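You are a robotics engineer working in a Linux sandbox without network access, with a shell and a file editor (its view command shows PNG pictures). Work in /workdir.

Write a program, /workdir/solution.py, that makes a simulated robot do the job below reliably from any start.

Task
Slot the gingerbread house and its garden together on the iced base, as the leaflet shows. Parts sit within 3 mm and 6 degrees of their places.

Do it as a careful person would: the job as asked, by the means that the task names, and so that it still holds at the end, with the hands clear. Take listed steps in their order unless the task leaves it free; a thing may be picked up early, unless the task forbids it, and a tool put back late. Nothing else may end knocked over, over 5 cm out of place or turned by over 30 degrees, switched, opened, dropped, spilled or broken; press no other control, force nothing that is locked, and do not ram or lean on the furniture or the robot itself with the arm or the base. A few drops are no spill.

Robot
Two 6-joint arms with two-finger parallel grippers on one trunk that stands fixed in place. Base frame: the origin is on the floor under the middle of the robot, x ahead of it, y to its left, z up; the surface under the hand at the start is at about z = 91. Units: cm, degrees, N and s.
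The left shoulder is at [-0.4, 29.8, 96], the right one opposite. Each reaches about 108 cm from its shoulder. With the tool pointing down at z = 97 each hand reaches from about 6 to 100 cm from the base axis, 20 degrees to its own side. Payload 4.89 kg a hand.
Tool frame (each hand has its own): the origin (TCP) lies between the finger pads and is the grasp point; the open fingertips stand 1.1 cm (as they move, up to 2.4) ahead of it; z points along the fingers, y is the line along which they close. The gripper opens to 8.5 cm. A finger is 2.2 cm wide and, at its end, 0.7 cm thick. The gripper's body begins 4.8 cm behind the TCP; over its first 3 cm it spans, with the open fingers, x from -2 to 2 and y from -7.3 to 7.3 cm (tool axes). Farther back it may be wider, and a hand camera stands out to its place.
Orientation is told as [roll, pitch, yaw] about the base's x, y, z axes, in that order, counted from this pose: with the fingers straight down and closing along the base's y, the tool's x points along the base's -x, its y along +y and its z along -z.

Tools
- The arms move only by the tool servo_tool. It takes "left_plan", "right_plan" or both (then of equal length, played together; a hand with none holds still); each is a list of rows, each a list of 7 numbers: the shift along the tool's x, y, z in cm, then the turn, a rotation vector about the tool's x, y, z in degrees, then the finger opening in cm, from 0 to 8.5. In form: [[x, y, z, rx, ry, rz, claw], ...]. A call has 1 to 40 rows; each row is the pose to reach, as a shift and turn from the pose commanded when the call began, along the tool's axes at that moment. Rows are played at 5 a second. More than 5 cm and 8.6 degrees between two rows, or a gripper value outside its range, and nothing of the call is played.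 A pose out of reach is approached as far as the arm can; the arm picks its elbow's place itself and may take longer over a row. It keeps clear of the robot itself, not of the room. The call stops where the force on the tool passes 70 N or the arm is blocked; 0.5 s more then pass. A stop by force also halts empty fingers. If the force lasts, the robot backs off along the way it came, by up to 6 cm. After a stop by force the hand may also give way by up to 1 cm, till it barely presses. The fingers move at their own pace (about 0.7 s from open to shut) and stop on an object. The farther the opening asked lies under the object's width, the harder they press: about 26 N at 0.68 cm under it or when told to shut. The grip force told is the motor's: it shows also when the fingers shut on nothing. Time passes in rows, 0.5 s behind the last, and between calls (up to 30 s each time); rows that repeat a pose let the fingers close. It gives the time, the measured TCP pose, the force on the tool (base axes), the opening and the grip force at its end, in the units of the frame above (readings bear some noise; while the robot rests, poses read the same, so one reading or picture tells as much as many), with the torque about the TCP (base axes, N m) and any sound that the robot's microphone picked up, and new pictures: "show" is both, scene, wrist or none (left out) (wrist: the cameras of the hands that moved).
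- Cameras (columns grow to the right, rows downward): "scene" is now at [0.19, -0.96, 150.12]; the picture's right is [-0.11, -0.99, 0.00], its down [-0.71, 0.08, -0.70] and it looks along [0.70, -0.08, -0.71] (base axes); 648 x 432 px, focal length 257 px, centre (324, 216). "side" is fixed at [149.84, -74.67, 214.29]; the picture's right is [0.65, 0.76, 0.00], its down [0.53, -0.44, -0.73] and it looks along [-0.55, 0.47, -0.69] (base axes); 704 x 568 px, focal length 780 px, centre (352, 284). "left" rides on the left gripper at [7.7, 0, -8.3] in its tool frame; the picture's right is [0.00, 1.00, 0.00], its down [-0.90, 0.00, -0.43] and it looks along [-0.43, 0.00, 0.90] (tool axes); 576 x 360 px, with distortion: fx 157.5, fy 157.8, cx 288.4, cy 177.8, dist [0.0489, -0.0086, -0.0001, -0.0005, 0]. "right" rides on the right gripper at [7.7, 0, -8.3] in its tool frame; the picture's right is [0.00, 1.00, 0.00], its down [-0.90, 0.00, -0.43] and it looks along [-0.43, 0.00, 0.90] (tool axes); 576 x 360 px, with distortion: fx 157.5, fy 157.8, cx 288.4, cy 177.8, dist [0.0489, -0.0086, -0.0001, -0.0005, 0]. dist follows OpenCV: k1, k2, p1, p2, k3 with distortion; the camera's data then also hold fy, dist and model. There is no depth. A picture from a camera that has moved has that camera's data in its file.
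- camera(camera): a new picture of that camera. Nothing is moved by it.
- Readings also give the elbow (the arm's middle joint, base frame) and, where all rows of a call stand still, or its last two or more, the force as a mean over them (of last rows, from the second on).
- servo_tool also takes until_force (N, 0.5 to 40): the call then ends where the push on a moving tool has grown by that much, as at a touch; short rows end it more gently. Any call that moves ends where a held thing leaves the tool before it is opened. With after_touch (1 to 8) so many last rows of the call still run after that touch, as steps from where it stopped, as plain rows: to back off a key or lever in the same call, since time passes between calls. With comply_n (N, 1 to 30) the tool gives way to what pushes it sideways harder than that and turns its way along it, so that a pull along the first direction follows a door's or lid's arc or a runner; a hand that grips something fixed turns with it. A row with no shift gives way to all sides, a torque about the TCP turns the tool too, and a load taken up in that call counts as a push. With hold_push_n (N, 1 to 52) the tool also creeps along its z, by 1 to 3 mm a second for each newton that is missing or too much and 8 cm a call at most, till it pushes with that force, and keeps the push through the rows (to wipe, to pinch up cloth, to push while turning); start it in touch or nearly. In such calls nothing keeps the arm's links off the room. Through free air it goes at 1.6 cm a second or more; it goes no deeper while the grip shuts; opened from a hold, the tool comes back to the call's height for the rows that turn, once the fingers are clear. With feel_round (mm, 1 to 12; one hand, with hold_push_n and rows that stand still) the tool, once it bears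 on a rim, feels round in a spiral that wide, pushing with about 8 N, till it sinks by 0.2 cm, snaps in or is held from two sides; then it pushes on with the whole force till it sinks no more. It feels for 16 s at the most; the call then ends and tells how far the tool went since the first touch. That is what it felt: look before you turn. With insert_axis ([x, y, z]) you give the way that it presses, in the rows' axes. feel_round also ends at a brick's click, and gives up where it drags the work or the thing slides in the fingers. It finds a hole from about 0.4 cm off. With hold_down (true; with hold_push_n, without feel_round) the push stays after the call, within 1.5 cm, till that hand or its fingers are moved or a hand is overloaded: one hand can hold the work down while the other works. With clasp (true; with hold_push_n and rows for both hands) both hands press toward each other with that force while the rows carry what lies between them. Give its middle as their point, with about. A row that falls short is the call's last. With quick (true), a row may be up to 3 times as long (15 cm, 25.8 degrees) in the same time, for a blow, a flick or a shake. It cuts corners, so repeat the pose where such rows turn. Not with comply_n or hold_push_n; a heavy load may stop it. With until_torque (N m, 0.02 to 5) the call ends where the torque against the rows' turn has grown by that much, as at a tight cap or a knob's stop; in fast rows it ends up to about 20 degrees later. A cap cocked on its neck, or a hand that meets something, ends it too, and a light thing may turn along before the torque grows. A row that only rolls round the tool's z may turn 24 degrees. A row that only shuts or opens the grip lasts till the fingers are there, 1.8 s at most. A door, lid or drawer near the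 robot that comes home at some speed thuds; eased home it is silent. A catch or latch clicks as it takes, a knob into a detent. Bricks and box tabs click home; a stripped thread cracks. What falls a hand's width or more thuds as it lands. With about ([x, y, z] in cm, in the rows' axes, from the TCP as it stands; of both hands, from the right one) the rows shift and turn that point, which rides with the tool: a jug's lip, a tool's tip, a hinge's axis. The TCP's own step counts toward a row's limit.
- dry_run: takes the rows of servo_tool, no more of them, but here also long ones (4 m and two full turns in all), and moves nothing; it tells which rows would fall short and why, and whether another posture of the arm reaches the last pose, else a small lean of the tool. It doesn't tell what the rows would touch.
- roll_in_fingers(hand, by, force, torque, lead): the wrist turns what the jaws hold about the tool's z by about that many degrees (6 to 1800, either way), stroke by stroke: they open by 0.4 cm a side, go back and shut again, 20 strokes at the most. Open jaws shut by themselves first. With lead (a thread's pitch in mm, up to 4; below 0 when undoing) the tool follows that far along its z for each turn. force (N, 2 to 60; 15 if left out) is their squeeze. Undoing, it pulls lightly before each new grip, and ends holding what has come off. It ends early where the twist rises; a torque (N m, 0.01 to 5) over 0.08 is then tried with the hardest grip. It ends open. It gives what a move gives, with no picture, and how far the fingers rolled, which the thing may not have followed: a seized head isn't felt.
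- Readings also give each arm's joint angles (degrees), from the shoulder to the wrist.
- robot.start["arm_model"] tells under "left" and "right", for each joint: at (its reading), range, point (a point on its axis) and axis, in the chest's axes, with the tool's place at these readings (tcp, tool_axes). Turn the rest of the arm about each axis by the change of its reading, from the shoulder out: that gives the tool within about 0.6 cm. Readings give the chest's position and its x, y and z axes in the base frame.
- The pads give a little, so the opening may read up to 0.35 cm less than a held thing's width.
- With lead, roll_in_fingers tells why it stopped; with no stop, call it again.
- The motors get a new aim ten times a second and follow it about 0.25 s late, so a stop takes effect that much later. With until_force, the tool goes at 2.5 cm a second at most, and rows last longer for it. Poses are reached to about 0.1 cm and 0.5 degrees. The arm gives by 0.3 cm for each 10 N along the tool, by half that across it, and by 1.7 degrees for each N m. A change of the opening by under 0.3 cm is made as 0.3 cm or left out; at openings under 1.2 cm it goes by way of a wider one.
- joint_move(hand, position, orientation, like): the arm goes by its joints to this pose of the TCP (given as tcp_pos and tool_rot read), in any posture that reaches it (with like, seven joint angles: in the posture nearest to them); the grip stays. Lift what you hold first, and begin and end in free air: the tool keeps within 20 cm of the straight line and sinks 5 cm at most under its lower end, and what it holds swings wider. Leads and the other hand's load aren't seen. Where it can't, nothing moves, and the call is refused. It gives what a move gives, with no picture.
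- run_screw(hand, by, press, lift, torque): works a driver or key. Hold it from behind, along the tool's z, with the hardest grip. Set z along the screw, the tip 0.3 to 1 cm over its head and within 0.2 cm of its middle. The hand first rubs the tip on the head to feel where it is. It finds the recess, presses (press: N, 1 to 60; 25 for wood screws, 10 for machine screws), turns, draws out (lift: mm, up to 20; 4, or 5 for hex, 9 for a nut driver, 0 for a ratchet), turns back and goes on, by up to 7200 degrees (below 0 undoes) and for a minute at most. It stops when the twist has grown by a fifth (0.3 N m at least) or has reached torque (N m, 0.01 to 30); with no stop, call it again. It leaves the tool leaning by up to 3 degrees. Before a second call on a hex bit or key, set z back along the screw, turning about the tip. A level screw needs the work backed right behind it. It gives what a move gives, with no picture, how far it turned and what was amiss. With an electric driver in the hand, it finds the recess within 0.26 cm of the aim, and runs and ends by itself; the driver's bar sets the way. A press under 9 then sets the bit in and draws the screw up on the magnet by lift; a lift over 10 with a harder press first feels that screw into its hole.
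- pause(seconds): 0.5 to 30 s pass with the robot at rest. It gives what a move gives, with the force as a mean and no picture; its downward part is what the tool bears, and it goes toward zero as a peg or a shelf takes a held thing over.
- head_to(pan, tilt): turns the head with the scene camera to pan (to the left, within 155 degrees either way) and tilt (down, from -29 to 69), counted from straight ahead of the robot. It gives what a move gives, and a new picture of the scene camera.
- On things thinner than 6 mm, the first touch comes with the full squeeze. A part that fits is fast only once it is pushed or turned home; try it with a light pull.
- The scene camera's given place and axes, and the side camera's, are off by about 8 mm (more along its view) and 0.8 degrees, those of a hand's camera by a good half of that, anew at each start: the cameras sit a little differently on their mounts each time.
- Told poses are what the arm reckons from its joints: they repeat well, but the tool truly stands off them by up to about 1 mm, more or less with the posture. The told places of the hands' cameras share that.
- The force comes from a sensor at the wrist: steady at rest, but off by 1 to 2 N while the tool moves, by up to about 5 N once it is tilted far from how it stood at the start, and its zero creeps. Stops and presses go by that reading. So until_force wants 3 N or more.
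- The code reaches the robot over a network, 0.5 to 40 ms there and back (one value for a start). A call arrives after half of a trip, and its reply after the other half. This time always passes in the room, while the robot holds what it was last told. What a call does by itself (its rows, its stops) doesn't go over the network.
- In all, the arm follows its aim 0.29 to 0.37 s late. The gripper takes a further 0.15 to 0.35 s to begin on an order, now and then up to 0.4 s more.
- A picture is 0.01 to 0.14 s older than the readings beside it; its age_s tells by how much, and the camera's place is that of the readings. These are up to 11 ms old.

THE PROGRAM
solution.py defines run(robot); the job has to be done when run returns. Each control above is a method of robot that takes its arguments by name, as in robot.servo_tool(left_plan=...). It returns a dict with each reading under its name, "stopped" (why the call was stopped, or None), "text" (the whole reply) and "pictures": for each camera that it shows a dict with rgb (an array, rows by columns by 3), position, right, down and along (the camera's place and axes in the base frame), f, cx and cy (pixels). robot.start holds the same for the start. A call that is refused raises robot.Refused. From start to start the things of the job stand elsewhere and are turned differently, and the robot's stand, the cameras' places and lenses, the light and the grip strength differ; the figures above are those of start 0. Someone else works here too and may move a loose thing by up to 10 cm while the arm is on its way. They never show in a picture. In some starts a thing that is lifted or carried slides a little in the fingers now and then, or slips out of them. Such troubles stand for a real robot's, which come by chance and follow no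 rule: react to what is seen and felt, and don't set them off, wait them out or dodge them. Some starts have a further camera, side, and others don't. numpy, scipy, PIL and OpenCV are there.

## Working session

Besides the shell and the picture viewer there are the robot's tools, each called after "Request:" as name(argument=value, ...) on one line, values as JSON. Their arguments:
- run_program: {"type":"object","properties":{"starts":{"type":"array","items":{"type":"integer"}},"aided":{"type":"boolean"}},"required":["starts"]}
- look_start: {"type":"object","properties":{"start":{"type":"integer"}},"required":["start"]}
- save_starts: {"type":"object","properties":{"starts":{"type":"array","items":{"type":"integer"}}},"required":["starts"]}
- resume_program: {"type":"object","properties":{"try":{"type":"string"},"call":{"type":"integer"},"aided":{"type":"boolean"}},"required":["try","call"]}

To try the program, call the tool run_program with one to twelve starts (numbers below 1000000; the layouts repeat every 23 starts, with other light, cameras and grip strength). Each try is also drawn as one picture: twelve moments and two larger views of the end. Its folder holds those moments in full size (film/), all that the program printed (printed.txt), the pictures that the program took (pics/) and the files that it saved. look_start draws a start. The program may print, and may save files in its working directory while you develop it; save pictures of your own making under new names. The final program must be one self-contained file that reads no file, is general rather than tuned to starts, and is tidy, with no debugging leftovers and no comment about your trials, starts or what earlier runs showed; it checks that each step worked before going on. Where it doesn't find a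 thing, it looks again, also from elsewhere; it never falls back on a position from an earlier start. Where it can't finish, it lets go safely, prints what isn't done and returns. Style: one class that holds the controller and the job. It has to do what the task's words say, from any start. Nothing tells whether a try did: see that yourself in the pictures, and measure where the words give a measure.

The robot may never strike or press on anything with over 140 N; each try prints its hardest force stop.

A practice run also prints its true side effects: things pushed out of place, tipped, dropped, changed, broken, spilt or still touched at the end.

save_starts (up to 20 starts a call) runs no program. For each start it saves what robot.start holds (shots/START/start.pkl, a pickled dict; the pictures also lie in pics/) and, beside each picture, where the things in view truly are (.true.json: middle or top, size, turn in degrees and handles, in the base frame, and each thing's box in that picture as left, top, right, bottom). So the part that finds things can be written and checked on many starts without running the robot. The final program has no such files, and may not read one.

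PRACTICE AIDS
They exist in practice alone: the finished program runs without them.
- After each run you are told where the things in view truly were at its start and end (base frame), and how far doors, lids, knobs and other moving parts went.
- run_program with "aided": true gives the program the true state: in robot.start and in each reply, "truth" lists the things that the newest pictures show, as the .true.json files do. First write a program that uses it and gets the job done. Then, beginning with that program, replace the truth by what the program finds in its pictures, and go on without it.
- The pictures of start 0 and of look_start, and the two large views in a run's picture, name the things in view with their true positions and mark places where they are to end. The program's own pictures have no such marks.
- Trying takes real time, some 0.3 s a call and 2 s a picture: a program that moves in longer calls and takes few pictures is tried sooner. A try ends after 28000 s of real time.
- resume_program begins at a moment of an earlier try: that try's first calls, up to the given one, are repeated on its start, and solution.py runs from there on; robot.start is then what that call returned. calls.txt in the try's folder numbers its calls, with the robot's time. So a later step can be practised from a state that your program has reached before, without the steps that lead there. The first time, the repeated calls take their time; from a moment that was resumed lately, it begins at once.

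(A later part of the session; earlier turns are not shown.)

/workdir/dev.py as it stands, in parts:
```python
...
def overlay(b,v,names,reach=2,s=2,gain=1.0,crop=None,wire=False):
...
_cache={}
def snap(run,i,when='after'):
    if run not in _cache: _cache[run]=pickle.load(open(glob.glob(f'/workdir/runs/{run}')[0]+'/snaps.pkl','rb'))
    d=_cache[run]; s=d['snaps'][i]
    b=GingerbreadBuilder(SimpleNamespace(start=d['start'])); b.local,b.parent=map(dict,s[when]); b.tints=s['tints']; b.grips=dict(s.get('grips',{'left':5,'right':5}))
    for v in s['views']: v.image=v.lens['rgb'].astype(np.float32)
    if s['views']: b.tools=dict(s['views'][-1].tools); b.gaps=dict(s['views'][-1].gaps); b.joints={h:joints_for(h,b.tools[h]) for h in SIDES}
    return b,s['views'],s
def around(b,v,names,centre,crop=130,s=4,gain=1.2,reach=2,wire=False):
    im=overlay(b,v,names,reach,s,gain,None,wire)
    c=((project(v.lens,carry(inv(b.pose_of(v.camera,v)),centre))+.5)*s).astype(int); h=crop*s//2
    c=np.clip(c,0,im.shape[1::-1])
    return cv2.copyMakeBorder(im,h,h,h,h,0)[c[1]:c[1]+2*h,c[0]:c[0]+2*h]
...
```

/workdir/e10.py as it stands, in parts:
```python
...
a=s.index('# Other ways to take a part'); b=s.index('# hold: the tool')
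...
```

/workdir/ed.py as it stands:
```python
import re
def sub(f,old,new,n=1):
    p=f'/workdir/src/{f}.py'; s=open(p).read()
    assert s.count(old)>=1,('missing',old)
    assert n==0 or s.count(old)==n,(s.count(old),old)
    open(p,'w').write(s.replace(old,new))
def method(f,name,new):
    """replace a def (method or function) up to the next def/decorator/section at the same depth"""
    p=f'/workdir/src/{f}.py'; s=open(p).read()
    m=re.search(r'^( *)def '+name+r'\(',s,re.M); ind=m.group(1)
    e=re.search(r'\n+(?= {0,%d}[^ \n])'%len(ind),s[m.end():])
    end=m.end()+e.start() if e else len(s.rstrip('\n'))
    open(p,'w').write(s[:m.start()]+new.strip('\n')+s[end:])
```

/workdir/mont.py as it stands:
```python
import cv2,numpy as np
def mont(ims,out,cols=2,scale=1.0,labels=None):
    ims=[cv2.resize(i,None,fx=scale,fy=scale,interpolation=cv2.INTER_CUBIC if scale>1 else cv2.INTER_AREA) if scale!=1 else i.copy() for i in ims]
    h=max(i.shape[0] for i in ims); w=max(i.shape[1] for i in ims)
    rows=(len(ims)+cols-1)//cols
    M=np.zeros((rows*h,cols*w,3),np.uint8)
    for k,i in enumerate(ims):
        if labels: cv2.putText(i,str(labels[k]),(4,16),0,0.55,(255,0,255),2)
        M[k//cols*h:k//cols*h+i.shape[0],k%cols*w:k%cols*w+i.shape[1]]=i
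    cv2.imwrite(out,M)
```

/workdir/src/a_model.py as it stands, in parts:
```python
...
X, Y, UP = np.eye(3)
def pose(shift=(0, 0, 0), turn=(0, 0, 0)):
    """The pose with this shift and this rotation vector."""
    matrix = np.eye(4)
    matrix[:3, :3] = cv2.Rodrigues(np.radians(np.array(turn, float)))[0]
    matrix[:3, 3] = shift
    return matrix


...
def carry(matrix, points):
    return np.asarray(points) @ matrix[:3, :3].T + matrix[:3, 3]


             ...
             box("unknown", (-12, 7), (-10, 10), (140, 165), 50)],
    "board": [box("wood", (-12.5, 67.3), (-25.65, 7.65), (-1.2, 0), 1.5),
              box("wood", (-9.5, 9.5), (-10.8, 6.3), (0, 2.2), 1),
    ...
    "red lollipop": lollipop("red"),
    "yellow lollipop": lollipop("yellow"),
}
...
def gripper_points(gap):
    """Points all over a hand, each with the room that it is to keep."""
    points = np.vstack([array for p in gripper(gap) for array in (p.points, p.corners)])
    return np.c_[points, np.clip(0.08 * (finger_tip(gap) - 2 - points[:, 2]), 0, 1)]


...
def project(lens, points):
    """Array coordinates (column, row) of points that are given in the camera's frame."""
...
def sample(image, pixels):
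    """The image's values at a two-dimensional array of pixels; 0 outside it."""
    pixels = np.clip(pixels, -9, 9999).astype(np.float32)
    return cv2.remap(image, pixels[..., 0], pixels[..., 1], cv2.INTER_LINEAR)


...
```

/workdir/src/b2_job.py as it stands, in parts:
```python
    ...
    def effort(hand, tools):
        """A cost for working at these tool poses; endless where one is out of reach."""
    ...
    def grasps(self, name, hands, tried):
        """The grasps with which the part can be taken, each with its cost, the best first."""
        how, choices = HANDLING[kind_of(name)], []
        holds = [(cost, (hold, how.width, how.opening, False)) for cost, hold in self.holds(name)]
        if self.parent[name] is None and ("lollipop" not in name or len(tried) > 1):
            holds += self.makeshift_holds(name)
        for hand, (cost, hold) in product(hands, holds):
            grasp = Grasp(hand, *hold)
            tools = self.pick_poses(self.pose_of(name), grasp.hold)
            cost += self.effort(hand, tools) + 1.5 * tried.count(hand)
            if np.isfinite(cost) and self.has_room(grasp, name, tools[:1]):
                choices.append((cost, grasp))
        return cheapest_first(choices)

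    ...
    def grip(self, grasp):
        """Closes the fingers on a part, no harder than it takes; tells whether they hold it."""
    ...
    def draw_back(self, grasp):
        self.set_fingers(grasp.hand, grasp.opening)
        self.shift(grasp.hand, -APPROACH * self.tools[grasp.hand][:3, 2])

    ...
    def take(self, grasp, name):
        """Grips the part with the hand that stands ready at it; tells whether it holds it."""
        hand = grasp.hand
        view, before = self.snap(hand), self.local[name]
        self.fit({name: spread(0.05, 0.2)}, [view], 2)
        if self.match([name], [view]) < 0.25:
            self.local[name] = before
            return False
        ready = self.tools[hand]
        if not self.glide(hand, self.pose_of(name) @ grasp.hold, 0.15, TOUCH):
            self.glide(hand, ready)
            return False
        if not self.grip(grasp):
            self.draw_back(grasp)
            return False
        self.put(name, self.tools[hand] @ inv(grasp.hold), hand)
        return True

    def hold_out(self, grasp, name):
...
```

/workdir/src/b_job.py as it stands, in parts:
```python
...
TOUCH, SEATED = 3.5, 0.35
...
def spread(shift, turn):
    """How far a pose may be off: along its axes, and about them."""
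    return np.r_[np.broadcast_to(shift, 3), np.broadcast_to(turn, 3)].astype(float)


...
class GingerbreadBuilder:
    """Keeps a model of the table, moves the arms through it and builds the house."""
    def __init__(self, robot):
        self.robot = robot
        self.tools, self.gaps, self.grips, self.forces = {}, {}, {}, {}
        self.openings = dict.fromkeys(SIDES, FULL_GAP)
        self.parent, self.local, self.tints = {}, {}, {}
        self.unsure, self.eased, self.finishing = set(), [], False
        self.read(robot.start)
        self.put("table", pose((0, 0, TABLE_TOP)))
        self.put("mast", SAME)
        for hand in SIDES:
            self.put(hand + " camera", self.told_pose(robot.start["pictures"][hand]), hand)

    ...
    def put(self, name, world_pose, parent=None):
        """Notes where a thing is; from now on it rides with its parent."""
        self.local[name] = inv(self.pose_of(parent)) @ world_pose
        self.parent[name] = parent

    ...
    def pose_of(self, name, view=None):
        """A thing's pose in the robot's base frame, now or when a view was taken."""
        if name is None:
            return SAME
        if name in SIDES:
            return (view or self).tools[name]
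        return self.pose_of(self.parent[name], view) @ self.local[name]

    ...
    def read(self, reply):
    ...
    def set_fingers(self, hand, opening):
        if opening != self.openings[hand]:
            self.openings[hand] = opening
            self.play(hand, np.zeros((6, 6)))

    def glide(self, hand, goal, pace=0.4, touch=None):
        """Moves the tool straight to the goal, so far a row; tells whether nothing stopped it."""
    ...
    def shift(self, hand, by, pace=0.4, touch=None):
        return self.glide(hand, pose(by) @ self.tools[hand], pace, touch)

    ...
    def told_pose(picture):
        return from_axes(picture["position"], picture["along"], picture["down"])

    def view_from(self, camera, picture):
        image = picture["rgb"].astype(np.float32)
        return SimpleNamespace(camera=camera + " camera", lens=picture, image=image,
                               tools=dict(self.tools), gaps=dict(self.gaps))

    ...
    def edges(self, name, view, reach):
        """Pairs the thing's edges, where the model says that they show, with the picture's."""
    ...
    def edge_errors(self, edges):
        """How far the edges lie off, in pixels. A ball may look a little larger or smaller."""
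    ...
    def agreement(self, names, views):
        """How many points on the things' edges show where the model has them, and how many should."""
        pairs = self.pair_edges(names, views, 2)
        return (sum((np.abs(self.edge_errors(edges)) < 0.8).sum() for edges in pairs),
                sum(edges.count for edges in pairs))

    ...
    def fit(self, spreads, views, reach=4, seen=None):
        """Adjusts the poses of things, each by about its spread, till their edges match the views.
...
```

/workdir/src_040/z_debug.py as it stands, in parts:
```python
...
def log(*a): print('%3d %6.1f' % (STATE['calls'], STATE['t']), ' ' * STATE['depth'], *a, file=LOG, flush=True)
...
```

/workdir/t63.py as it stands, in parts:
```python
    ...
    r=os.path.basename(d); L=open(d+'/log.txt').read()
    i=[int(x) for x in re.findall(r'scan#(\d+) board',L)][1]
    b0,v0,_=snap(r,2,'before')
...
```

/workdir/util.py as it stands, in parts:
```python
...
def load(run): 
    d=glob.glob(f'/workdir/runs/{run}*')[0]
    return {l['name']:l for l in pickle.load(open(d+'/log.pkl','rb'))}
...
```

View /workdir/pics/w.png

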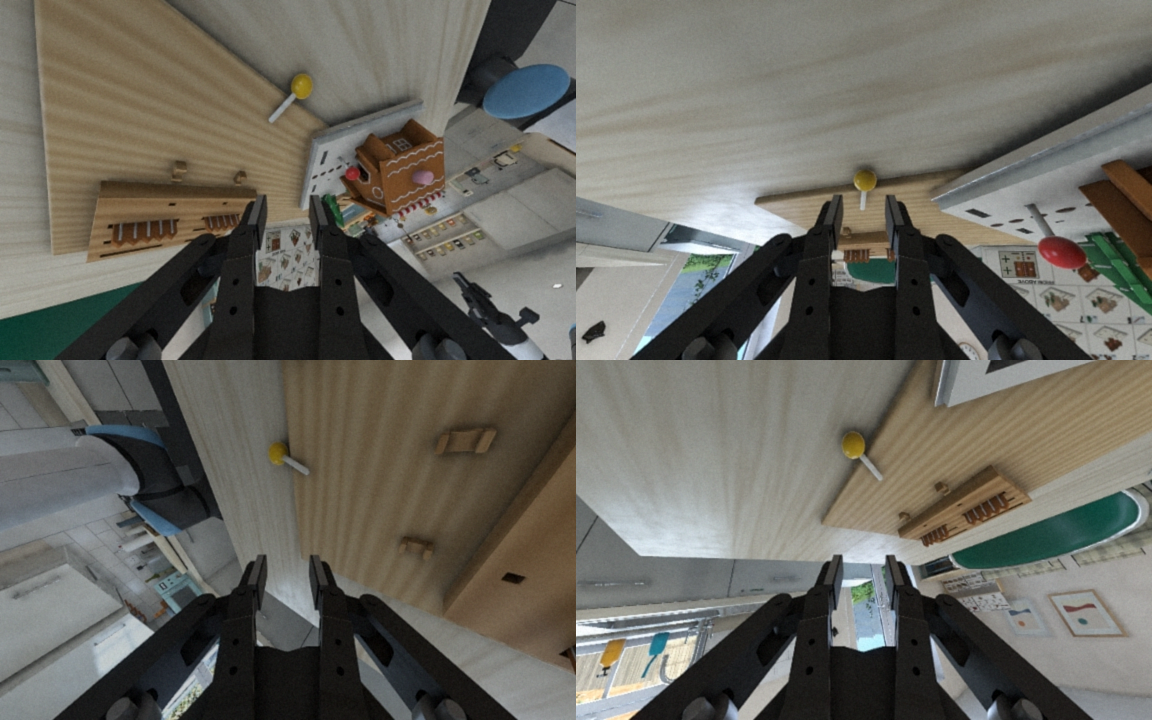

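```bash
cd /workdir; cat >> dev.py <<'E'
def view_at(b,run,fn,gap):
    import json
    d=f'/workdir/runs/{run}/pics/{fn}'; j=json.load(open(d+'.json')); j['rgb']=cv2.imread(d+'.png')[:,:,::-1].copy(); hand=fn.split('_')[1]
    b0=GingerbreadBuilder(b.robot); b.tools[hand]=b.told_pose(j)@inv(b0.local[hand+' camera']); b.gaps[hand]=gap
    return b.view_from(hand,j)
E
ls runs/041_start62/pics | grep png | awk -F_ '$1>660 && $1<740' | tr '\n' ' '; grep "recognise#.*yellow" runs/041_start62/log.txt | cut -c1-120
cat > t69.py <<'E'
from dev import *
n='yellow lollipop'
b,v,s=snap('041_start46',150,'after'); x=view_at(b,'041_start46','798_right',3.55)
print(b.agreement([n],[x])); a=around(b,x,[n],b.pose_of(n)[:3,3],50,12,2)
e=b.edges(n,x,2); print(e.count,len(e.points),b.edge_errors(e))
b.fit({n: spread(0.05, 0.2)}, [x], 2); print(b.agreement([n],[x]))
cv2.imwrite('pics/w.png',np.hstack([a,around(b,x,[n],b.pose_of(n)[:3,3],50,12,2,wire=True)]))
E
timeout 100 python3 t69.py; sed -n '/^def find_edges/,/^def solve/p;/^def colour_maps/,/^$/p' src/a_model.py
```

```text
668_left.png 673_left.png 675_left.png 677_left.png 681_right.png 683_right.png 685_right.png 689_left.png 694_right.png 696_right.png 699_right.png 704_right.png 708_right.png 710_right.png 712_right.png 716_left.png 721_right.png 723_right.png 725_right.png 730_right.png 738_left.png 100  330.1  recognise#27 yellow lollipop True mid [45.12 -1.98 92.53] yaw -51.4 tilt 97.2 [1.0, 0.9, 1.0] 
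106  350.2  recognise#30 yellow lollipop True mid [45.13 -1.98 92.51] yaw -52.2 tilt 97.9 [1.0, 0.83, 0.83] 
620 2154.9   recognise#126 yellow lollipop True mid [45.1  -1.96 92.52] yaw -50.7 tilt 97.5 [1.0, 1.0, 0.75] 
633 2214.3   recognise#129 yellow lollipop True mid [45.08 -1.98 92.47] yaw -51.0 tilt 97.6 [1.0, 0.97, 0.78] 
646 2264.6   recognise#132 yellow lollipop True mid [45.11 -1.97 92.47] yaw -51.0 tilt 97.5 [1.0, 1.0, 0.81] 
659 2325.0   recognise#135 yellow lollipop True mid [45.1  -1.98 92.5 ] yaw -51.8 tilt 97.9 [0.98, 0.97, 0.78] 
705 2473.4   recognise#142 yellow lollipop True off place [ 0.04  0.06  0.01 -0.69  0.39  0.  ] [0.92, 1.0, 0.94] 
790 2775.8   recognise#182 yellow lollipop True off place [ 0.08  0.04  0.03 -0.42  0.83  0.  ] [0.9, 0.0, 0.88, 1.0, 0.
(np.int64(31), 39)
39 38 [-0.58 -0.9  -0.96 -0.27 -0.27  1.51 -0.18  1.65  1.83 -0.22  1.91  0.18 -0.3  -0.03  0.25  0.33  0.64 -0.04  0.04  0.67  0.51 -0.18 -0.06 -0.89  0.09 -0.72 -0.37 -0.16
  0.46 -0.31  0.12 -0.69 -0.03 -0.02 -0.03  0.33  0.04  0.15]
(np.int64(33), 41)
def colour_maps(image):
    """For each telling colour, how much each pixel looks like it (0 to 1)."""
    logs = np.log(cv2.GaussianBlur(image, (0, 0), 0.7) + 4)
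    warm, sunny = logs[..., 0] - logs[..., 1], logs[..., 1] - logs[..., 2]
    light = logs[..., 1] - np.percentile(logs[..., 1], 90)
    around = cv2.morphologyEx(logs, cv2.MORPH_CLOSE, np.ones((13, 13)))
    white = ramp(around[..., 0] - around[..., 2], 0.3, 0.15) * ramp(
        around[..., 1] - np.percentile(logs[..., 1], 90), -0.7, -0.4)

def find_edges(image, pixels, normals, colours, reach):
    """Looks along each normal for the step from the first of its two colours to the second.

    Gives how far from the pixel the step lies, and whether there is one.
    """
    half = int(np.clip(reach, 3, 7))
    places = np.arange(-2 * reach - 7, 2 * reach + 8) / 2
    profiles = sample(image, pixels[:, None] + places[:, None] * normals[:, None])
    soften = np.eye(3) - 0.22
    expected = (LOG_COLOUR[colours[:, 1]] - LOG_COLOUR[colours[:, 0]]) @ soften
    expected -= np.isin(colours, ANY_BRIGHTNESS).any(1, keepdims=True) * expected.mean(1, keepdims=True)
    size = norm(expected, axis=1, keepdims=True) + 1e-6
    sums = np.cumsum(np.log(profiles + 6) @ soften, axis=1)
    sums = np.concatenate([np.zeros_like(sums[:, :1]), sums], axis=1)
    at = np.arange(7, len(places) - 7)
    steps = (sums[:, at + half + 1] - sums[:, at + 1] - sums[:, at] + sums[:, at - half]) / half
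    strength = np.where(size > 0.15, np.einsum("nmc,nc->nm", steps, expected) / size ** 2,
                        norm(steps, axis=2) / 0.12)
    peaks = np.zeros(strength.shape, bool)
    peaks[:, 1:-1] = (strength[:, 1:-1] >= strength[:, :-2]) & (strength[:, 1:-1] > strength[:, 2:])
    merit = peaks * np.minimum(strength, 0.8 + 0.1 * strength) * (1 - 0.4 * (places[at] / reach) ** 2)
    best = merit.argmax(1)
    rows = np.arange(len(best))
    window = profiles[rows[:, None], at[best][:, None] + np.arange(-5, 6)] ** GAMMA
    rises = np.maximum(np.einsum("nmc,nc->nm", np.diff(window, axis=1),
                                 window[:, -1] - window[:, 0]), 1e-6) ** 2
    offsets = places[at[best]] + rises @ np.linspace(-2.25, 2.25, 10) / rises.sum(1)
    return offsets, peaks[rows, best] & (strength[rows, best] > 0.25)


def stick_patterns():
    """Orthogonal profiles across a stick: two for what lies behind it, two for its shading."""
    fine = np.linspace(-0.27, 0.27, 28)
    blur = np.exp(-0.5 * ((ACROSS_STICK[:, None] - fine) / 0.11) ** 2)
    return np.linalg.qr(np.c_[ACROSS_STICK ** 0, ACROSS_STICK, blur.sum(1), blur @ fine], "complete")[0]


def stick_likeness(profiles):
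    """How much colour profiles look like that of a white stick, be it lit or in shade (0 to 1)."""
    power = ((np.swapaxes(profiles, -1, -2) @ stick_patterns()) ** 2).sum(-2)
    stick = power[..., 2:4].sum(-1)
    colourless = ramp(np.ptp(profiles[..., len(ACROSS_STICK) // 2, :], axis=-1), 0.45, 0.28)
    return colourless * stick / (stick + 0.5 * power[..., 1] + 4 * power[..., 4:].sum(-1) + 0.02)


def solve(errors, spread, start):
```

View /workdir/pics/w.png

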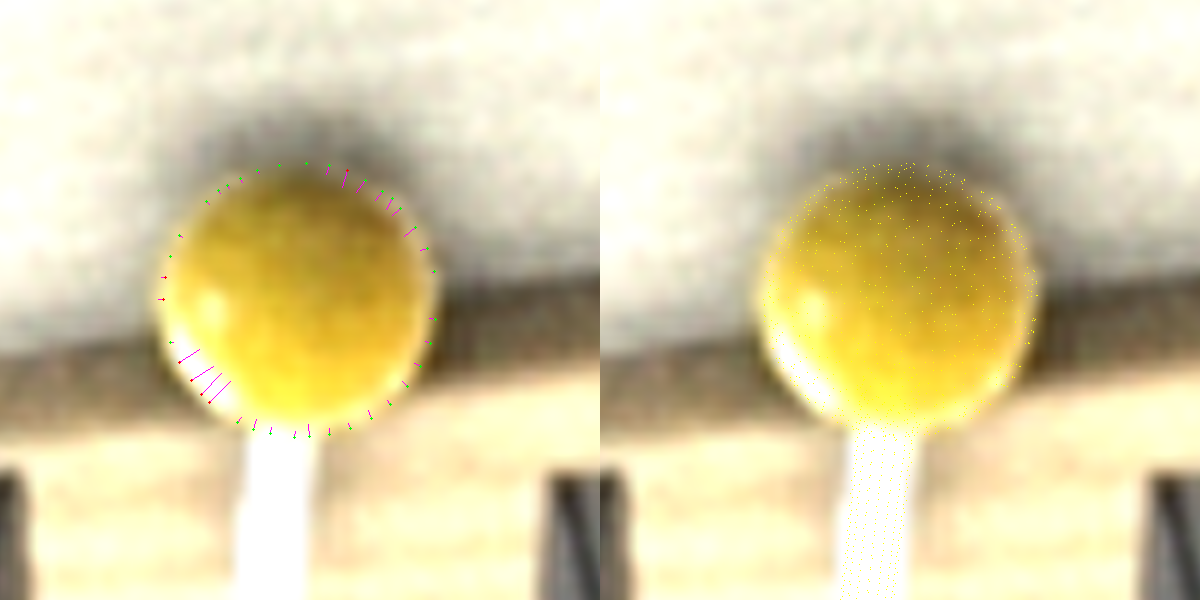

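```bash
cd /workdir; awk '$1>=653 && $1<=660' runs/041_start46/log.txt | cut -c1-220; sed -n '654,661p' runs/041_start46/calls.txt | cut -c1-260; awk '$1>=620 && $1<=666' runs/041_start62/log.txt | grep -v "scan\|find_stick\|recognise" | cut -c1-200
```

```text
653 2142.3    scan#127 yellow lollipop 0.74 mid [ 46.71 -25.03  90.  ] yaw 0.0 tilt 0.0 
653 2142.3    find_stick#128 yellow lollipop 2.31 [0.64 0.83 0.84] mid [ 48.71 -25.46  92.62] yaw 111.2 tilt 102.4 
653 2142.3   recognise#129 yellow lollipop True mid [ 48.71 -25.46  92.62] yaw 111.2 tilt 102.4 [0.84, 0.88, 0.98] 
657 2161.3    STOP stopped in row 32 (right hand): touch; the commanded pose now lies on the row's line, as far along as the tool got
658 2164.7   take yellow lollipop right False gap 3.55 grip 0.0 lean 30 joints [ 14. -14. 140. 154. 103.  23.] F [-0.07  0.95  1.4 ] 
654 2147.8 s servo_tool
655 2153.3 s servo_tool
656 2154.3 s servo_tool
657 2161.3 s servo_tool
658 2164.7 s servo_tool
659 2170.1 s servo_tool
660 2171.1 s servo_tool
661 2175.6 s servo_tool
625 2181.9    STOP stopped in row 31 (left hand): touch; the commanded pose now lies on the row's line, as far along as the tool got
626 2185.2   take yellow lollipop left False gap 3.61 grip 0.1 lean 15 joints [ 44.  14. 101. 121. 104.  68.] F [-0.14 -0.26 -0.01] 
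639 2243.2    STOP stopped in row 32 (right hand): touch; the commanded pose now lies on the row's line, as far along as the tool got
640 2246.8   take yellow lollipop right False gap 3.63 grip 0.0 lean 45 joints [ 28.   0. 143. 188.  85.  -6.] F [-0.69  2.91 -1.96] 
651 2292.5    STOP stopped in row 31 (left hand): touch; the commanded pose now lies on the row's line, as far along as the tool got
652 2295.8   take yellow lollipop left False gap 3.61 grip 0.1 lean 15 joints [ 44.  14. 101. 121. 104.  68.] F [ 0.19 -0.55  0.71] 
665 2355.1    set_fingers right ask 1.95 gap 2.24 grip 6.4 
665 2355.1   take yellow lollipop right True gap 2.24 grip 6.4 lean 45 joints [ 29.  10. 141. 196.  85.  -5.] F [-1.46  2.72 -1.85] 
```

```bash
cd /workdir; cat > t69.py <<'E'
from dev import *
n='yellow lollipop'; ims=[]
for run,i,fn in (('041_start46',150,'798_right'),('041_start62',126,'668_left')):
    b,v,s=snap(run,i,'after'); x=view_at(b,run,fn,3.55); h=fn.split('_')[1]
    T=b.tools[h]@pose((0,0,4.5)); P=carry(T,gripper_points(3.6)[:,:3])
    Q=carry(inv(b.pose_of('board')),P); low=P[:,2]<92.3
    print(run,'lowest',P[:,2].min(),'board y of low points',Q[low,1].max(),'ball',carry(inv(b.pose_of('board')),b.pose_of(n)[:3,3]),b.pose_of(n)[:3,3])
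    for y in (x,v[0],v[2]):
        im=overlay(b,y,[],s=6,gain=1.6); c=project(y.lens,carry(inv(b.pose_of(y.camera,y)),b.pose_of(n)[:3,3]))
        E=carry(b.pose_of('board'),[(t,-25.65,z) for t in np.arange(-12,67,.5) for z in (0,-1.2)]); S=carry(inv(b.pose_of(y.camera,y)),E)
        for q in project(y.lens,S[S[:,2]>2]): cv2.circle(im,tuple(((q+.5)*6-.5).round().astype(int).tolist()),1,(255,0,0),-1)
        c=(c*6).astype(int); im=cv2.copyMakeBorder(im,250,250,250,250,0); ims.append(im[c[1]:c[1]+500,c[0]:c[0]+500])
cv2.imwrite('pics/w.png',np.vstack([np.hstack(ims[:3]),np.hstack(ims[3:])]))
E
timeout 100 python3 t69.py
```

```text
041_start46 lowest 91.13211296440323 board y of low points -25.55539806815488 ball [ 51.31 -27.74   0.03] [ 46.86 -24.92  92.18]Traceback (most recent call last):
  File "/workdir/t69.py", line 7, in <module>
    print(run,'lowest',P[:,2].min(),'board y of low points',Q[low,1].max(),'ball',carry(inv(b.pose_of('board')),b.pose_of(n)[:3,3]),b.pose_of(n)[:3,3])
                                                            ~~~~~~~~~~~~^^
    return umr_maximum(a, axis, None, out, keepdims, initial, where)
ValueError: zero-size array to reduction operation maximum which has no identity
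```

View /workdir/pics/w.png

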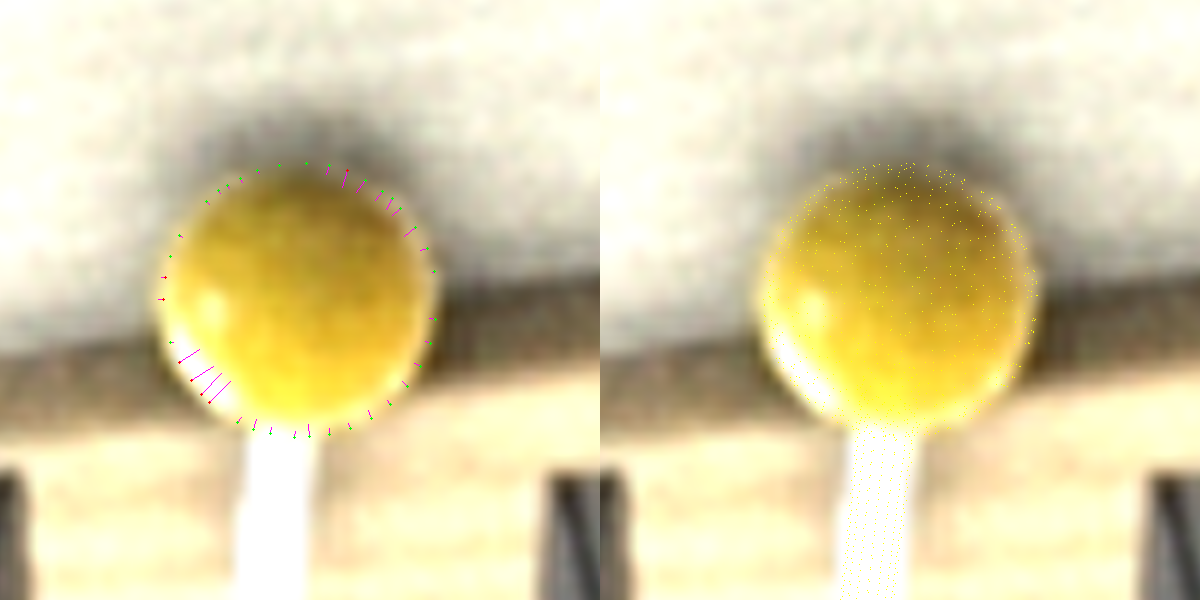

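```bash
cd /workdir; sed -i "s/('041_start62',126,'668_left')/('041_start62',126,'689_left'),('041_start62',129,'704_right')/; s/np.hstack(ims\[3:\])/np.hstack(ims[3:6]),np.hstack(ims[6:])/; s/250,250,250,250/200,200,200,200/; s/+500/+400/g" t69.py; timeout 100 python3 t69.py
```

```text
041_start46 lowest 91.13211296440323 board y of low points -25.55539806815488 ball [ 51.31 -27.74   0.03] [ 46.86 -24.92  92.18]
041_start62 lowest 91.40773716048908 board y of low points -25.52245635432722 ball [ 40.89 -28.13   0.02] [43.73 -3.4  92.25]
041_start62 lowest 91.43106099730927 board y of low points -25.82010392080133 ball [ 40.9  -28.15  -0.03] [43.71 -3.41 92.2 ]
```

View /workdir/pics/w.png

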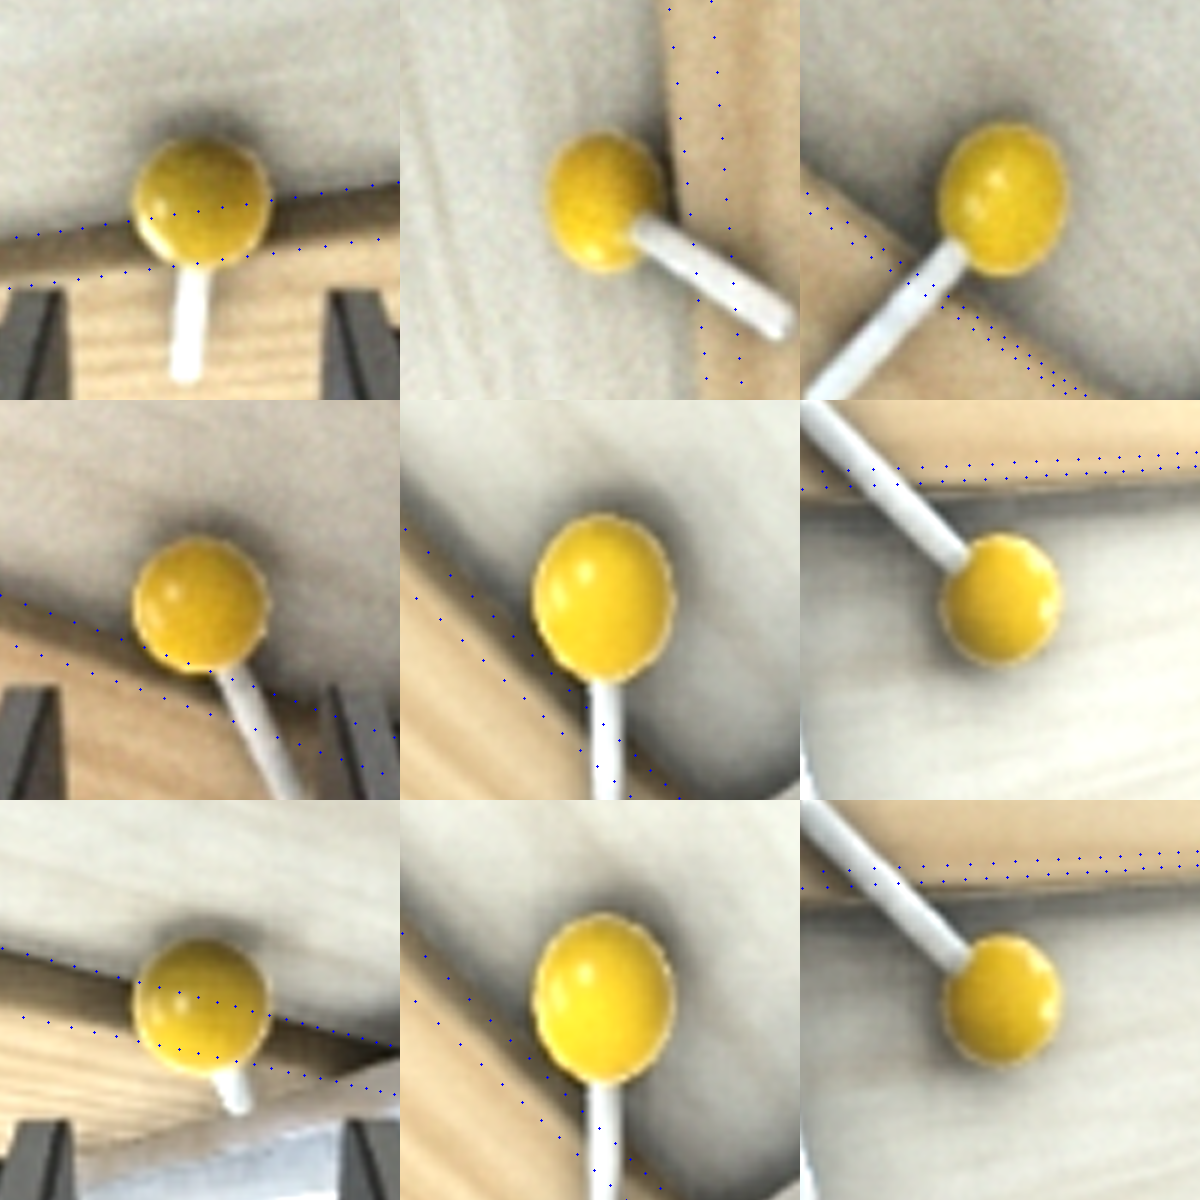

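```bash
cd /workdir; cat > t70.py <<'E'
from dev import *
import dev,re,os
rows=[]
for r in ('041_start46','041_start62','041_start48','041_start59','041_start67'):
    L=open(f'runs/{r}/log.txt').read()
    i=[int(x) for x in re.findall(r'scan#(\d+) board',L)][1]
    b,_,_=snap(r,i+2,'before'); _,v,_=snap(r,i,'after'); B=b.pose_of('board'); row=[]
    for name,(k,P) in dict(front=(3,lambda s,t:(60+t,-25.65+s)),front2=(1,lambda s,t:(-5+t,-25.65+s)),back=(3,lambda s,t:(40+t,7.65+s)),left=(0,lambda s,t:(-12.5+s,-18+t)),right=(2,lambda s,t:(67.3+s,-18+t))).items():
      for x in (v[k],v[k^1]):
        S,T=np.meshgrid(np.arange(-2,2,.025),np.arange(-2,2,.025)); a,c=P(S,T)
        W=carry(B,np.dstack([a,c,0*a])); im=sample(x.image,project(x.lens,carry(inv(b.pose_of(x.camera,x)),W)))
        im=np.clip(im[:,:,::-1]*1.2,0,255).astype(np.uint8).copy(); im[:60,80]=(255,0,0); im[:30,[60,100]]=(0,0,255); im[:,-2:]=0; im[-2:]=0
        cam=carry(inv(B),b.pose_of(x.camera,x)[:3,3]); cv2.putText(im,'%s %d %d'%(name,cam[0],cam[1]),(2,150),0,.4,(0,0,0)); row.append(im)
    rows.append(np.hstack(row)); dev._cache.clear()
cv2.imwrite('pics/w.png',np.vstack(rows))
E
timeout 100 python3 t70.py
```

```text
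(no output)
```

View /workdir/pics/w.png

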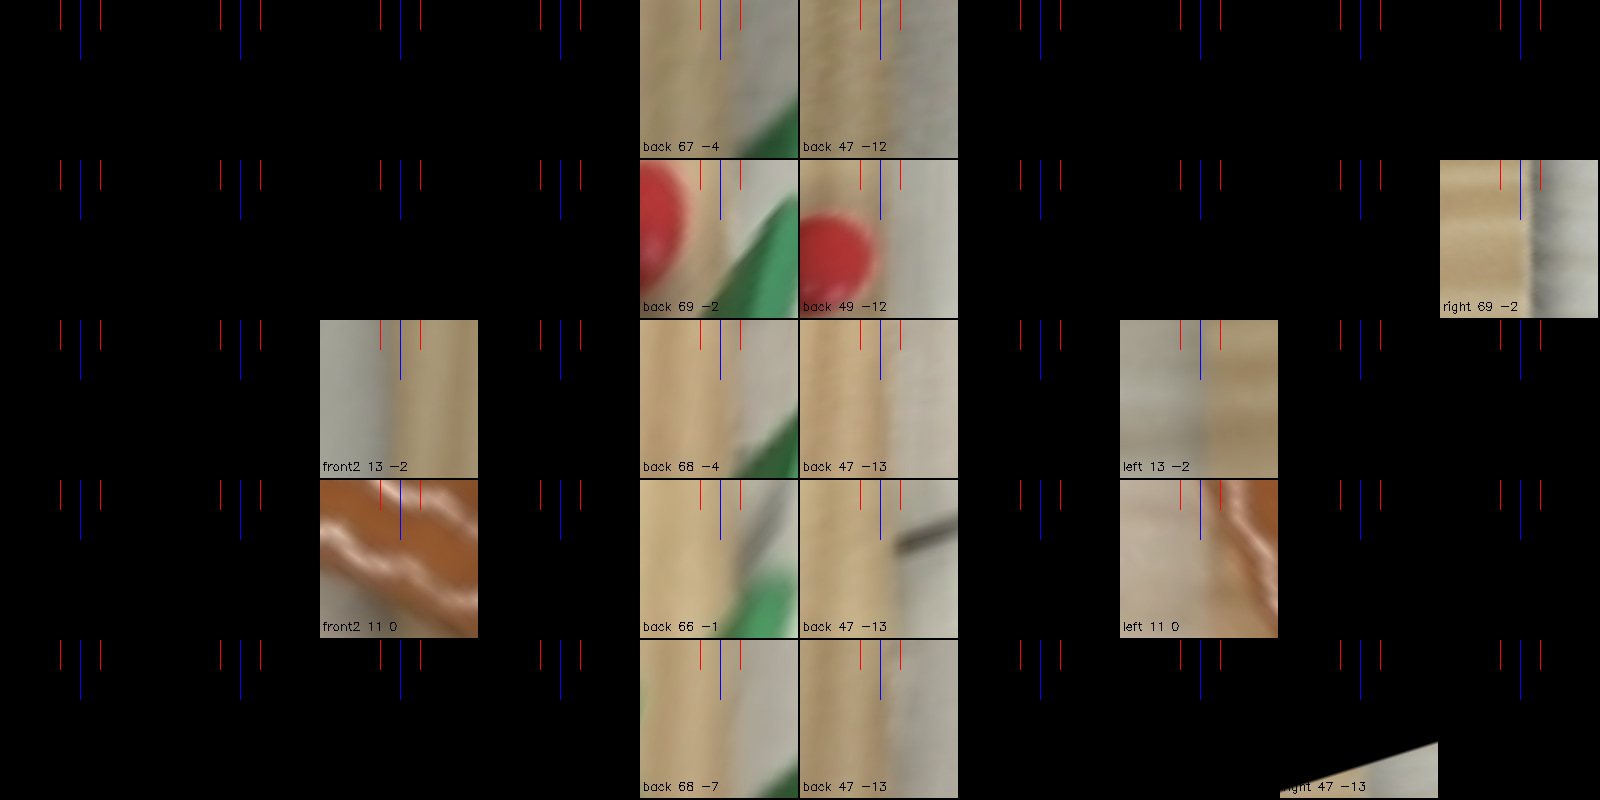

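```bash
cd /workdir; python3 - <<'E'
from ed import *
sub('a_model','(-12.5, 67.3), (-25.65, 7.65)','(-12.5, 67.5), (-26, 8)')
sub('b2_job','''        ready = self.tools[hand]
        if not self.glide(hand, self.pose_of(name) @ grasp.hold, 0.15, TOUCH):
            self.glide(hand, ready)
            return False
        if not self.grip(grasp):
            self.draw_back(grasp)
            return False
        self.put(name, self.tools[hand] @ inv(grasp.hold), hand)
        return True
''','''        ready, goal, short = self.tools[hand], self.pose_of(name) @ grasp.hold, 0
        if not self.glide(hand, goal, 0.15, TOUCH):  # a touch at the very end leaves hold enough
            self.shift(hand, -0.2 * goal[:3, 2])
            short = (inv(self.tools[hand]) @ goal)[2, 3]
        if short < 0.55 and self.grip(grasp):
            self.put(name, self.tools[hand] @ pose(short * UP) @ inv(grasp.hold), hand)
            return True
        self.set_fingers(hand, grasp.opening)
        self.glide(hand, ready)
        self.missed.append(goal)
        return False
''')
sub('b2_job','''            cost += self.effort(hand, tools) + 1.5 * tried.count(hand)
''','''            cost += self.effort(hand, tools) + 1.5 * tried.count(hand)
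            cost += 3 * sum(norm((tools[0] - missed) * (1, 1, 1, 0.2)) < 0.8 for missed in self.missed)
''')
sub('b_job','''        self.unsure, self.eased, self.finishing = set(), [], False
''','''        self.unsure, self.eased, self.missed, self.finishing = set(), [], [], False
''')
E
./mk; grep -n "def lg\|" lg | head; ./lg 041_start63 835 1020 | grep "recognise#.*\(roof\|candy\)\|ease_home\|inspect" | sed 's/off place//' | cut -c1-100
```

```text
1:#!/bin/bash
2:# lg RUN from to
3:awk -v a=${2:-0} -v b=${3:-99999} '$1>=a && $1<=b' runs/$1/log.txt | grep -v "recognise_base.* True\|STOP.*touch\|  scan#" | sed 's/  */ /g; s/\[ /[/g; s/^ *\([0-9]*\) [0-9.]*/\1/' | cut -c1-150
839 recognise#170 roof 1 True  [-0.03 -0.5 -0.01 -0.48 -0.06 0.8 ] [0.31, 0.58, 0.61, 0.69, 0.83] 
839 recognise#172 roof 2 True  [-0.11 0.43 -0.01 0.41 0.29 -0.6 ] [0.8, 0.77, 0.71, 0.42, 0.82] 
839 recognise#174 candy stick True  [-0.99 -0.02 -0.05 0.83 1.03 0.23] [0.81, 0.87, 0.81, 0.81, 0.8]
845 recognise#192 roof 1 True  [-0. -0.48 0.01 -0.31 0.34 0.43] [0.66, 0.46, 0.96] 
854 ease_home roof 1  [0.03 0.06 0.09 -0.35 0.27 0.61] 
860 recognise#194 roof 1 True  [-0.08 0.04 -0.04 -0.23 -0.09 -0.06] [0.7, 0.47, 0.95] 
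866 recognise#196 roof 2 True  [-0.1 0.41 0.08 0.21 -0.14 -0.26] [0.62, 0.64, 0.9] 
874 ease_home roof 2  [-0.11 -0.04 0.08 0.06 -0.02 -0.21] 
881 recognise#198 roof 2 True  [-0.1 0.09 0.06 0.1 0.04 -0.67] [0.64, 0.63, 0.81] 
887 recognise#200 candy stick True  [-1.38 -0.07 -0. -0.14 1.16 -0.2 ] [0.71, 0.8, 0.6] 
896 ease_home candy stick  [0.15 -0.08 0.01 -0.32 0.98 -0.01] 
902 recognise#202 candy stick True  [0.14 -0.12 0.03 0.03 0.12 0.02] [0.77, 0.81, 0.72] 
913 recognise#212 roof 1 True  [-0.04 -0.15 -0.02 -0.2 0.3 -0.14] [0.9, 0.95, 0.95, 0.71, 0.13] 
913 recognise#214 roof 2 True  [-0.08 0.09 -0. -0.41 -0.82 -0.54] [0.83, 0.69, 0.65, 0.42, 0.75] 
913 recognise#216 candy stick True  [0.14 -0.04 -0.06 -0.53 0.58 -0.1 ] [0.72, 0.79, 0.77, 0.74, 0.8
919 recognise#234 roof 1 True  [-0.08 -0.11 -0.03 -0.34 -0.15 -0.32] [0.64, 0.49, 0.91] 
929 recognise#244 roof 1 True  [-0.02 -0.14 -0.01 -0.09 0.45 -0.17] [0.74, 0.91, 0.73, 0.73, 0.2] 
929 recognise#246 roof 2 True  [-0.06 0.11 -0.02 -0.2 -1.2 -0.58] [0.87, 0.69, 0.65, 0.41, 0.72] 
929 recognise#248 candy stick True  [0.11 -0.04 -0.07 -3.04 0.82 -0.06] [0.73, 0.82, 0.84, 0.71, 0.6
935 recognise#266 roof 1 True  [-0.08 -0.07 -0.03 -0.38 0.11 -0.08] [0.73, 0.49, 0.94] 
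945 recognise#276 roof 1 True  [-0.06 -0.17 0. -0.22 0.3 0.55] [0.85, 0.9, 0.91, 0.75, 0.4] 
945 recognise#278 roof 2 True  [-0.06 0.11 -0.01 -0.3 -0.45 -0.35] [0.84, 0.68, 0.73, 0.44, 0.78] 
945 recognise#280 candy stick True  [0.11 -0.01 -0.07 -4.79 0.76 -0.08] [0.71, 0.86, 0.81, 0.74, 0.7
951 recognise#298 roof 1 True  [-0.11 -0.12 -0.03 -0.37 -0.08 -0.21] [0.66, 0.5, 0.92] 
961 recognise#308 roof 1 True  [-0.07 -0.16 -0. -0.22 0.18 0.27] [0.74, 0.89, 0.9, 0.65, 0.4] 
961 recognise#310 roof 2 True  [-0.04 0.12 -0.02 -0.41 -0.88 -0.49] [0.73, 0.66, 0.62, 0.33, 0.85] 
961 recognise#312 candy stick True  [0.1 -0. -0.07 -5.97 0.42 -0.02] [0.7, 0.79, 0.78, 0.74, 0.72] (
967 recognise#330 roof 1 True  [-0.11 -0.14 -0.03 -0.26 -0.11 -0.28] [0.64, 0.49, 0.89] 
976 ease_home roof 1  [-0.08 0.03 0.01 -0.37 0.03 -0.26] 
982 recognise#332 roof 1 True  [-0.09 0.02 -0.03 -0.37 -0.07 -0.22] [0.65, 0.49, 0.84] 
992 recognise#342 roof 1 True  [-0.07 -0.06 0. -0.03 0.33 0.49] [0.79, 0.84, 0.83, 0.74, 0.4] (4s)
992 recognise#344 roof 2 True  [-0.05 0.14 -0.05 -0.49 -1.09 -0.44] [0.75, 0.62, 0.7, 0.42, 0.76] (4
992 recognise#346 candy stick True  [0.01 -0. -0.07 -0.21 0.51 -0.04] [0.82, 0.76, 0.79, 0.78, 0.76]
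999 recognise#364 roof 2 True  [-0.05 0.13 -0.02 0.1 0. -0.43] [0.56, 0.57, 0.93] 
1008 ease_home roof 2  [-0.03 0.04 -0.07 0.21 0.35 -0.75] 
1014 recognise#366 roof 2 True  [-0.07 0.07 -0.04 -0.03 0.09 -0.16] [0.62, 0.55, 0.86] 
1014 inspect [] (333s)
```

```bash
cd /workdir; sed -n 258,372p src/a_model.py; cat src/c_run.py; ./mk final; awk 'length>112 {print FILENAME": "FNR": "length}' solution.py; python3 - <<'E'
import ast,re
s=open('/workdir/solution.py').read(); t=ast.parse(s)
names=set()
for n in ast.walk(t):
    if isinstance(n,ast.FunctionDef): names.add(n.name)
    if isinstance(n,(ast.Import,ast.ImportFrom)): names|={(a.asname or a.name) for a in n.names}
for n in t.body:
    if isinstance(n,ast.Assign):
        for x in ast.walk(n.targets[0]):
            if isinstance(x,ast.Name): names.add(x.id)
print([n for n in names if len(re.findall(r'\b'+n+r'\b',s))<2]); print(len(s.splitlines()))
E
./mk
```

```text
@lru_cache(maxsize=None)
def gripper_points(gap):
    """Points all over a hand, each with the room that it is to keep."""
    points = np.vstack([array for p in gripper(gap) for array in (p.points, p.corners)])
    return np.c_[points, np.clip(0.08 * (finger_tip(gap) - 2 - points[:, 2]), 0, 1)]


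def mirrored(matrix, hand):
    """The left arm is the mirror image of the right one."""
    mirror = np.diag([1.0, -SIDES[hand], 1, 1])
    return mirror @ matrix @ mirror


def shoulder_of(hand):
    return SHOULDER * (1, -SIDES[hand], 1)


def joints_for(hand, tool):
    """The six joint angles for a tool pose, or None where they are out of the working range."""
    x, _, z, tcp = mirrored(tool, hand)[:3].T
    wrist = tcp - HAND_LENGTH * z - SHOULDER
    if norm(wrist[:2]) < 1.5 * SIDE_STEP:
        return None
    swing = np.arctan2(wrist[1], wrist[0]) - np.arcsin(SIDE_STEP / norm(wrist[:2]))
    ahead = np.array([np.cos(swing), np.sin(swing), 0])
    aside = np.array([-ahead[1], ahead[0], 0])
    link = unit(np.cross(z, aside))
    end = wrist - WRIST_STEP * link
    out, up = end @ ahead, end[2]
    cosine = (out ** 2 + up ** 2 - UPPER_ARM ** 2 - FOREARM ** 2) / (2 * UPPER_ARM * FOREARM)
    elbow = np.arccos(np.clip(cosine, -1, 1))
    lift = np.arctan2(out, up) - np.arctan2(FOREARM * np.sin(elbow), UPPER_ARM + FOREARM * cosine)
    pitch = lift + elbow + np.arctan2(link[2], link @ ahead)
    roll = np.arctan2(np.cross(-link, x) @ z, -link @ x)
    joints = np.degrees([swing, lift, elbow, pitch, np.arccos(z @ aside), roll])
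    return joints if np.all((joints > JOINT_RANGE[:, 0]) & (joints < JOINT_RANGE[:, 1])) else None


def arm_at(hand, joints):
    """The tool pose at these joint angles, and balls (x, y, z, radius) that enclose the arm."""
    swing, lift, elbow, pitch, tilt, roll = np.radians(joints)
    ahead = np.array([np.cos(swing), np.sin(swing), 0])
    aside = np.array([-ahead[1], ahead[0], 0])
    upper, fore, link = (np.sin(a) * ahead + np.cos(a) * UP
                         for a in (lift, lift + elbow, lift + elbow - pitch + np.pi / 2))
    bend = SHOULDER + UPPER_ARM * upper
    end = bend + FOREARM * fore
    corner = end + SIDE_STEP * aside
    wrist = corner + WRIST_STEP * link
    z = np.cos(tilt) * aside + np.sin(tilt) * np.cross(aside, link)
    x = -np.cos(roll) * link - np.sin(roll) * np.cross(z, link)
    tool = np.vstack([np.c_[x, np.cross(z, x), z, wrist + HAND_LENGTH * z], [0, 0, 0, 1]])
    spine = [SHOULDER + SIDE_STEP * aside + 10 * upper, bend + SIDE_STEP * aside,
             bend, end, corner, wrist, wrist + 5 * z]
    centres = np.vstack([np.linspace(a, b, int(norm(b - a) / 4) + 2)
                         for a, b in zip(spine, spine[1:])])
    return mirrored(tool, hand), np.c_[centres * (1, -SIDES[hand], 1), np.full(len(centres), ARM_RADIUS)]


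# ---------------------------------------------------------------- rays and distances

def bounds_of(pieces):
    return np.min([p.low for p in pieces], axis=0), np.max([p.high for p in pieces], axis=0)


def distance_to(pieces, points, radii, limit):
    """The least distance from balls to pieces, counted up to the limit."""
    low, high = bounds_of(pieces)
    near = np.maximum(points - high, low - points).max(1) - radii < limit
    points, radii = points[near], radii[near]
    for p in pieces if near.any() else ():
        limit = min(limit, ((points @ p.planes[:, :3].T + p.planes[:, 3]).max(1) - radii).min())
    return limit


def hits(p, origins, rays):
    """The rays (unit vectors) that hit a piece, and how far they run."""
    to_centre = p.centre - origins
    along = np.maximum(np.einsum("ij,ij->i", rays, to_centre), 0)
    near = np.flatnonzero(np.einsum("ij,ij->i", to_centre, to_centre) - along ** 2 < p.radius ** 2)
    if not len(near):
        return near, np.zeros(0)
    slopes = rays[near] @ p.planes[:, :3].T + 1e-12
    runs = -(origins[near] @ p.planes[:, :3].T + p.planes[:, 3]) / slopes
    enter = np.where(slopes < 0, runs, -np.inf).max(1)
    leave = np.where(slopes > 0, runs, np.inf).min(1)
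    hit = (enter < leave) & (enter > 0)
    return near[hit], enter[hit]


# ---------------------------------------------------------------- pictures

GAMMA = 2.2
ACROSS_STICK = np.linspace(-0.7, 0.7, 15)


def project(lens, points):
    """Array coordinates (column, row) of points that are given in the camera's frame."""
    depth = np.maximum(points[..., 2], 1e-3)
    x, y = points[..., 0] / depth, points[..., 1] / depth
    k1, k2, p1, p2, _ = lens.get("dist", np.zeros(5))
    square = np.minimum(x * x + y * y, 5)
    scale = 1 + square * (k1 + k2 * square)
    column = x * scale + 2 * p1 * x * y + p2 * (square + 2 * x * x)
    row = y * scale + p1 * (square + 2 * y * y) + 2 * p2 * x * y
    return np.stack([lens["cx"] + lens["f"] * column,
                     lens["cy"] + lens.get("fy", lens["f"]) * row], -1) - 0.5


def sample(image, pixels):
    """The image's values at a two-dimensional array of pixels; 0 outside it."""
    pixels = np.clip(pixels, -9, 9999).astype(np.float32)
    return cv2.remap(image, pixels[..., 0], pixels[..., 1], cv2.INTER_LINEAR)




def run(robot):
    GingerbreadBuilder(robot).build()
['__init__']
1975
```

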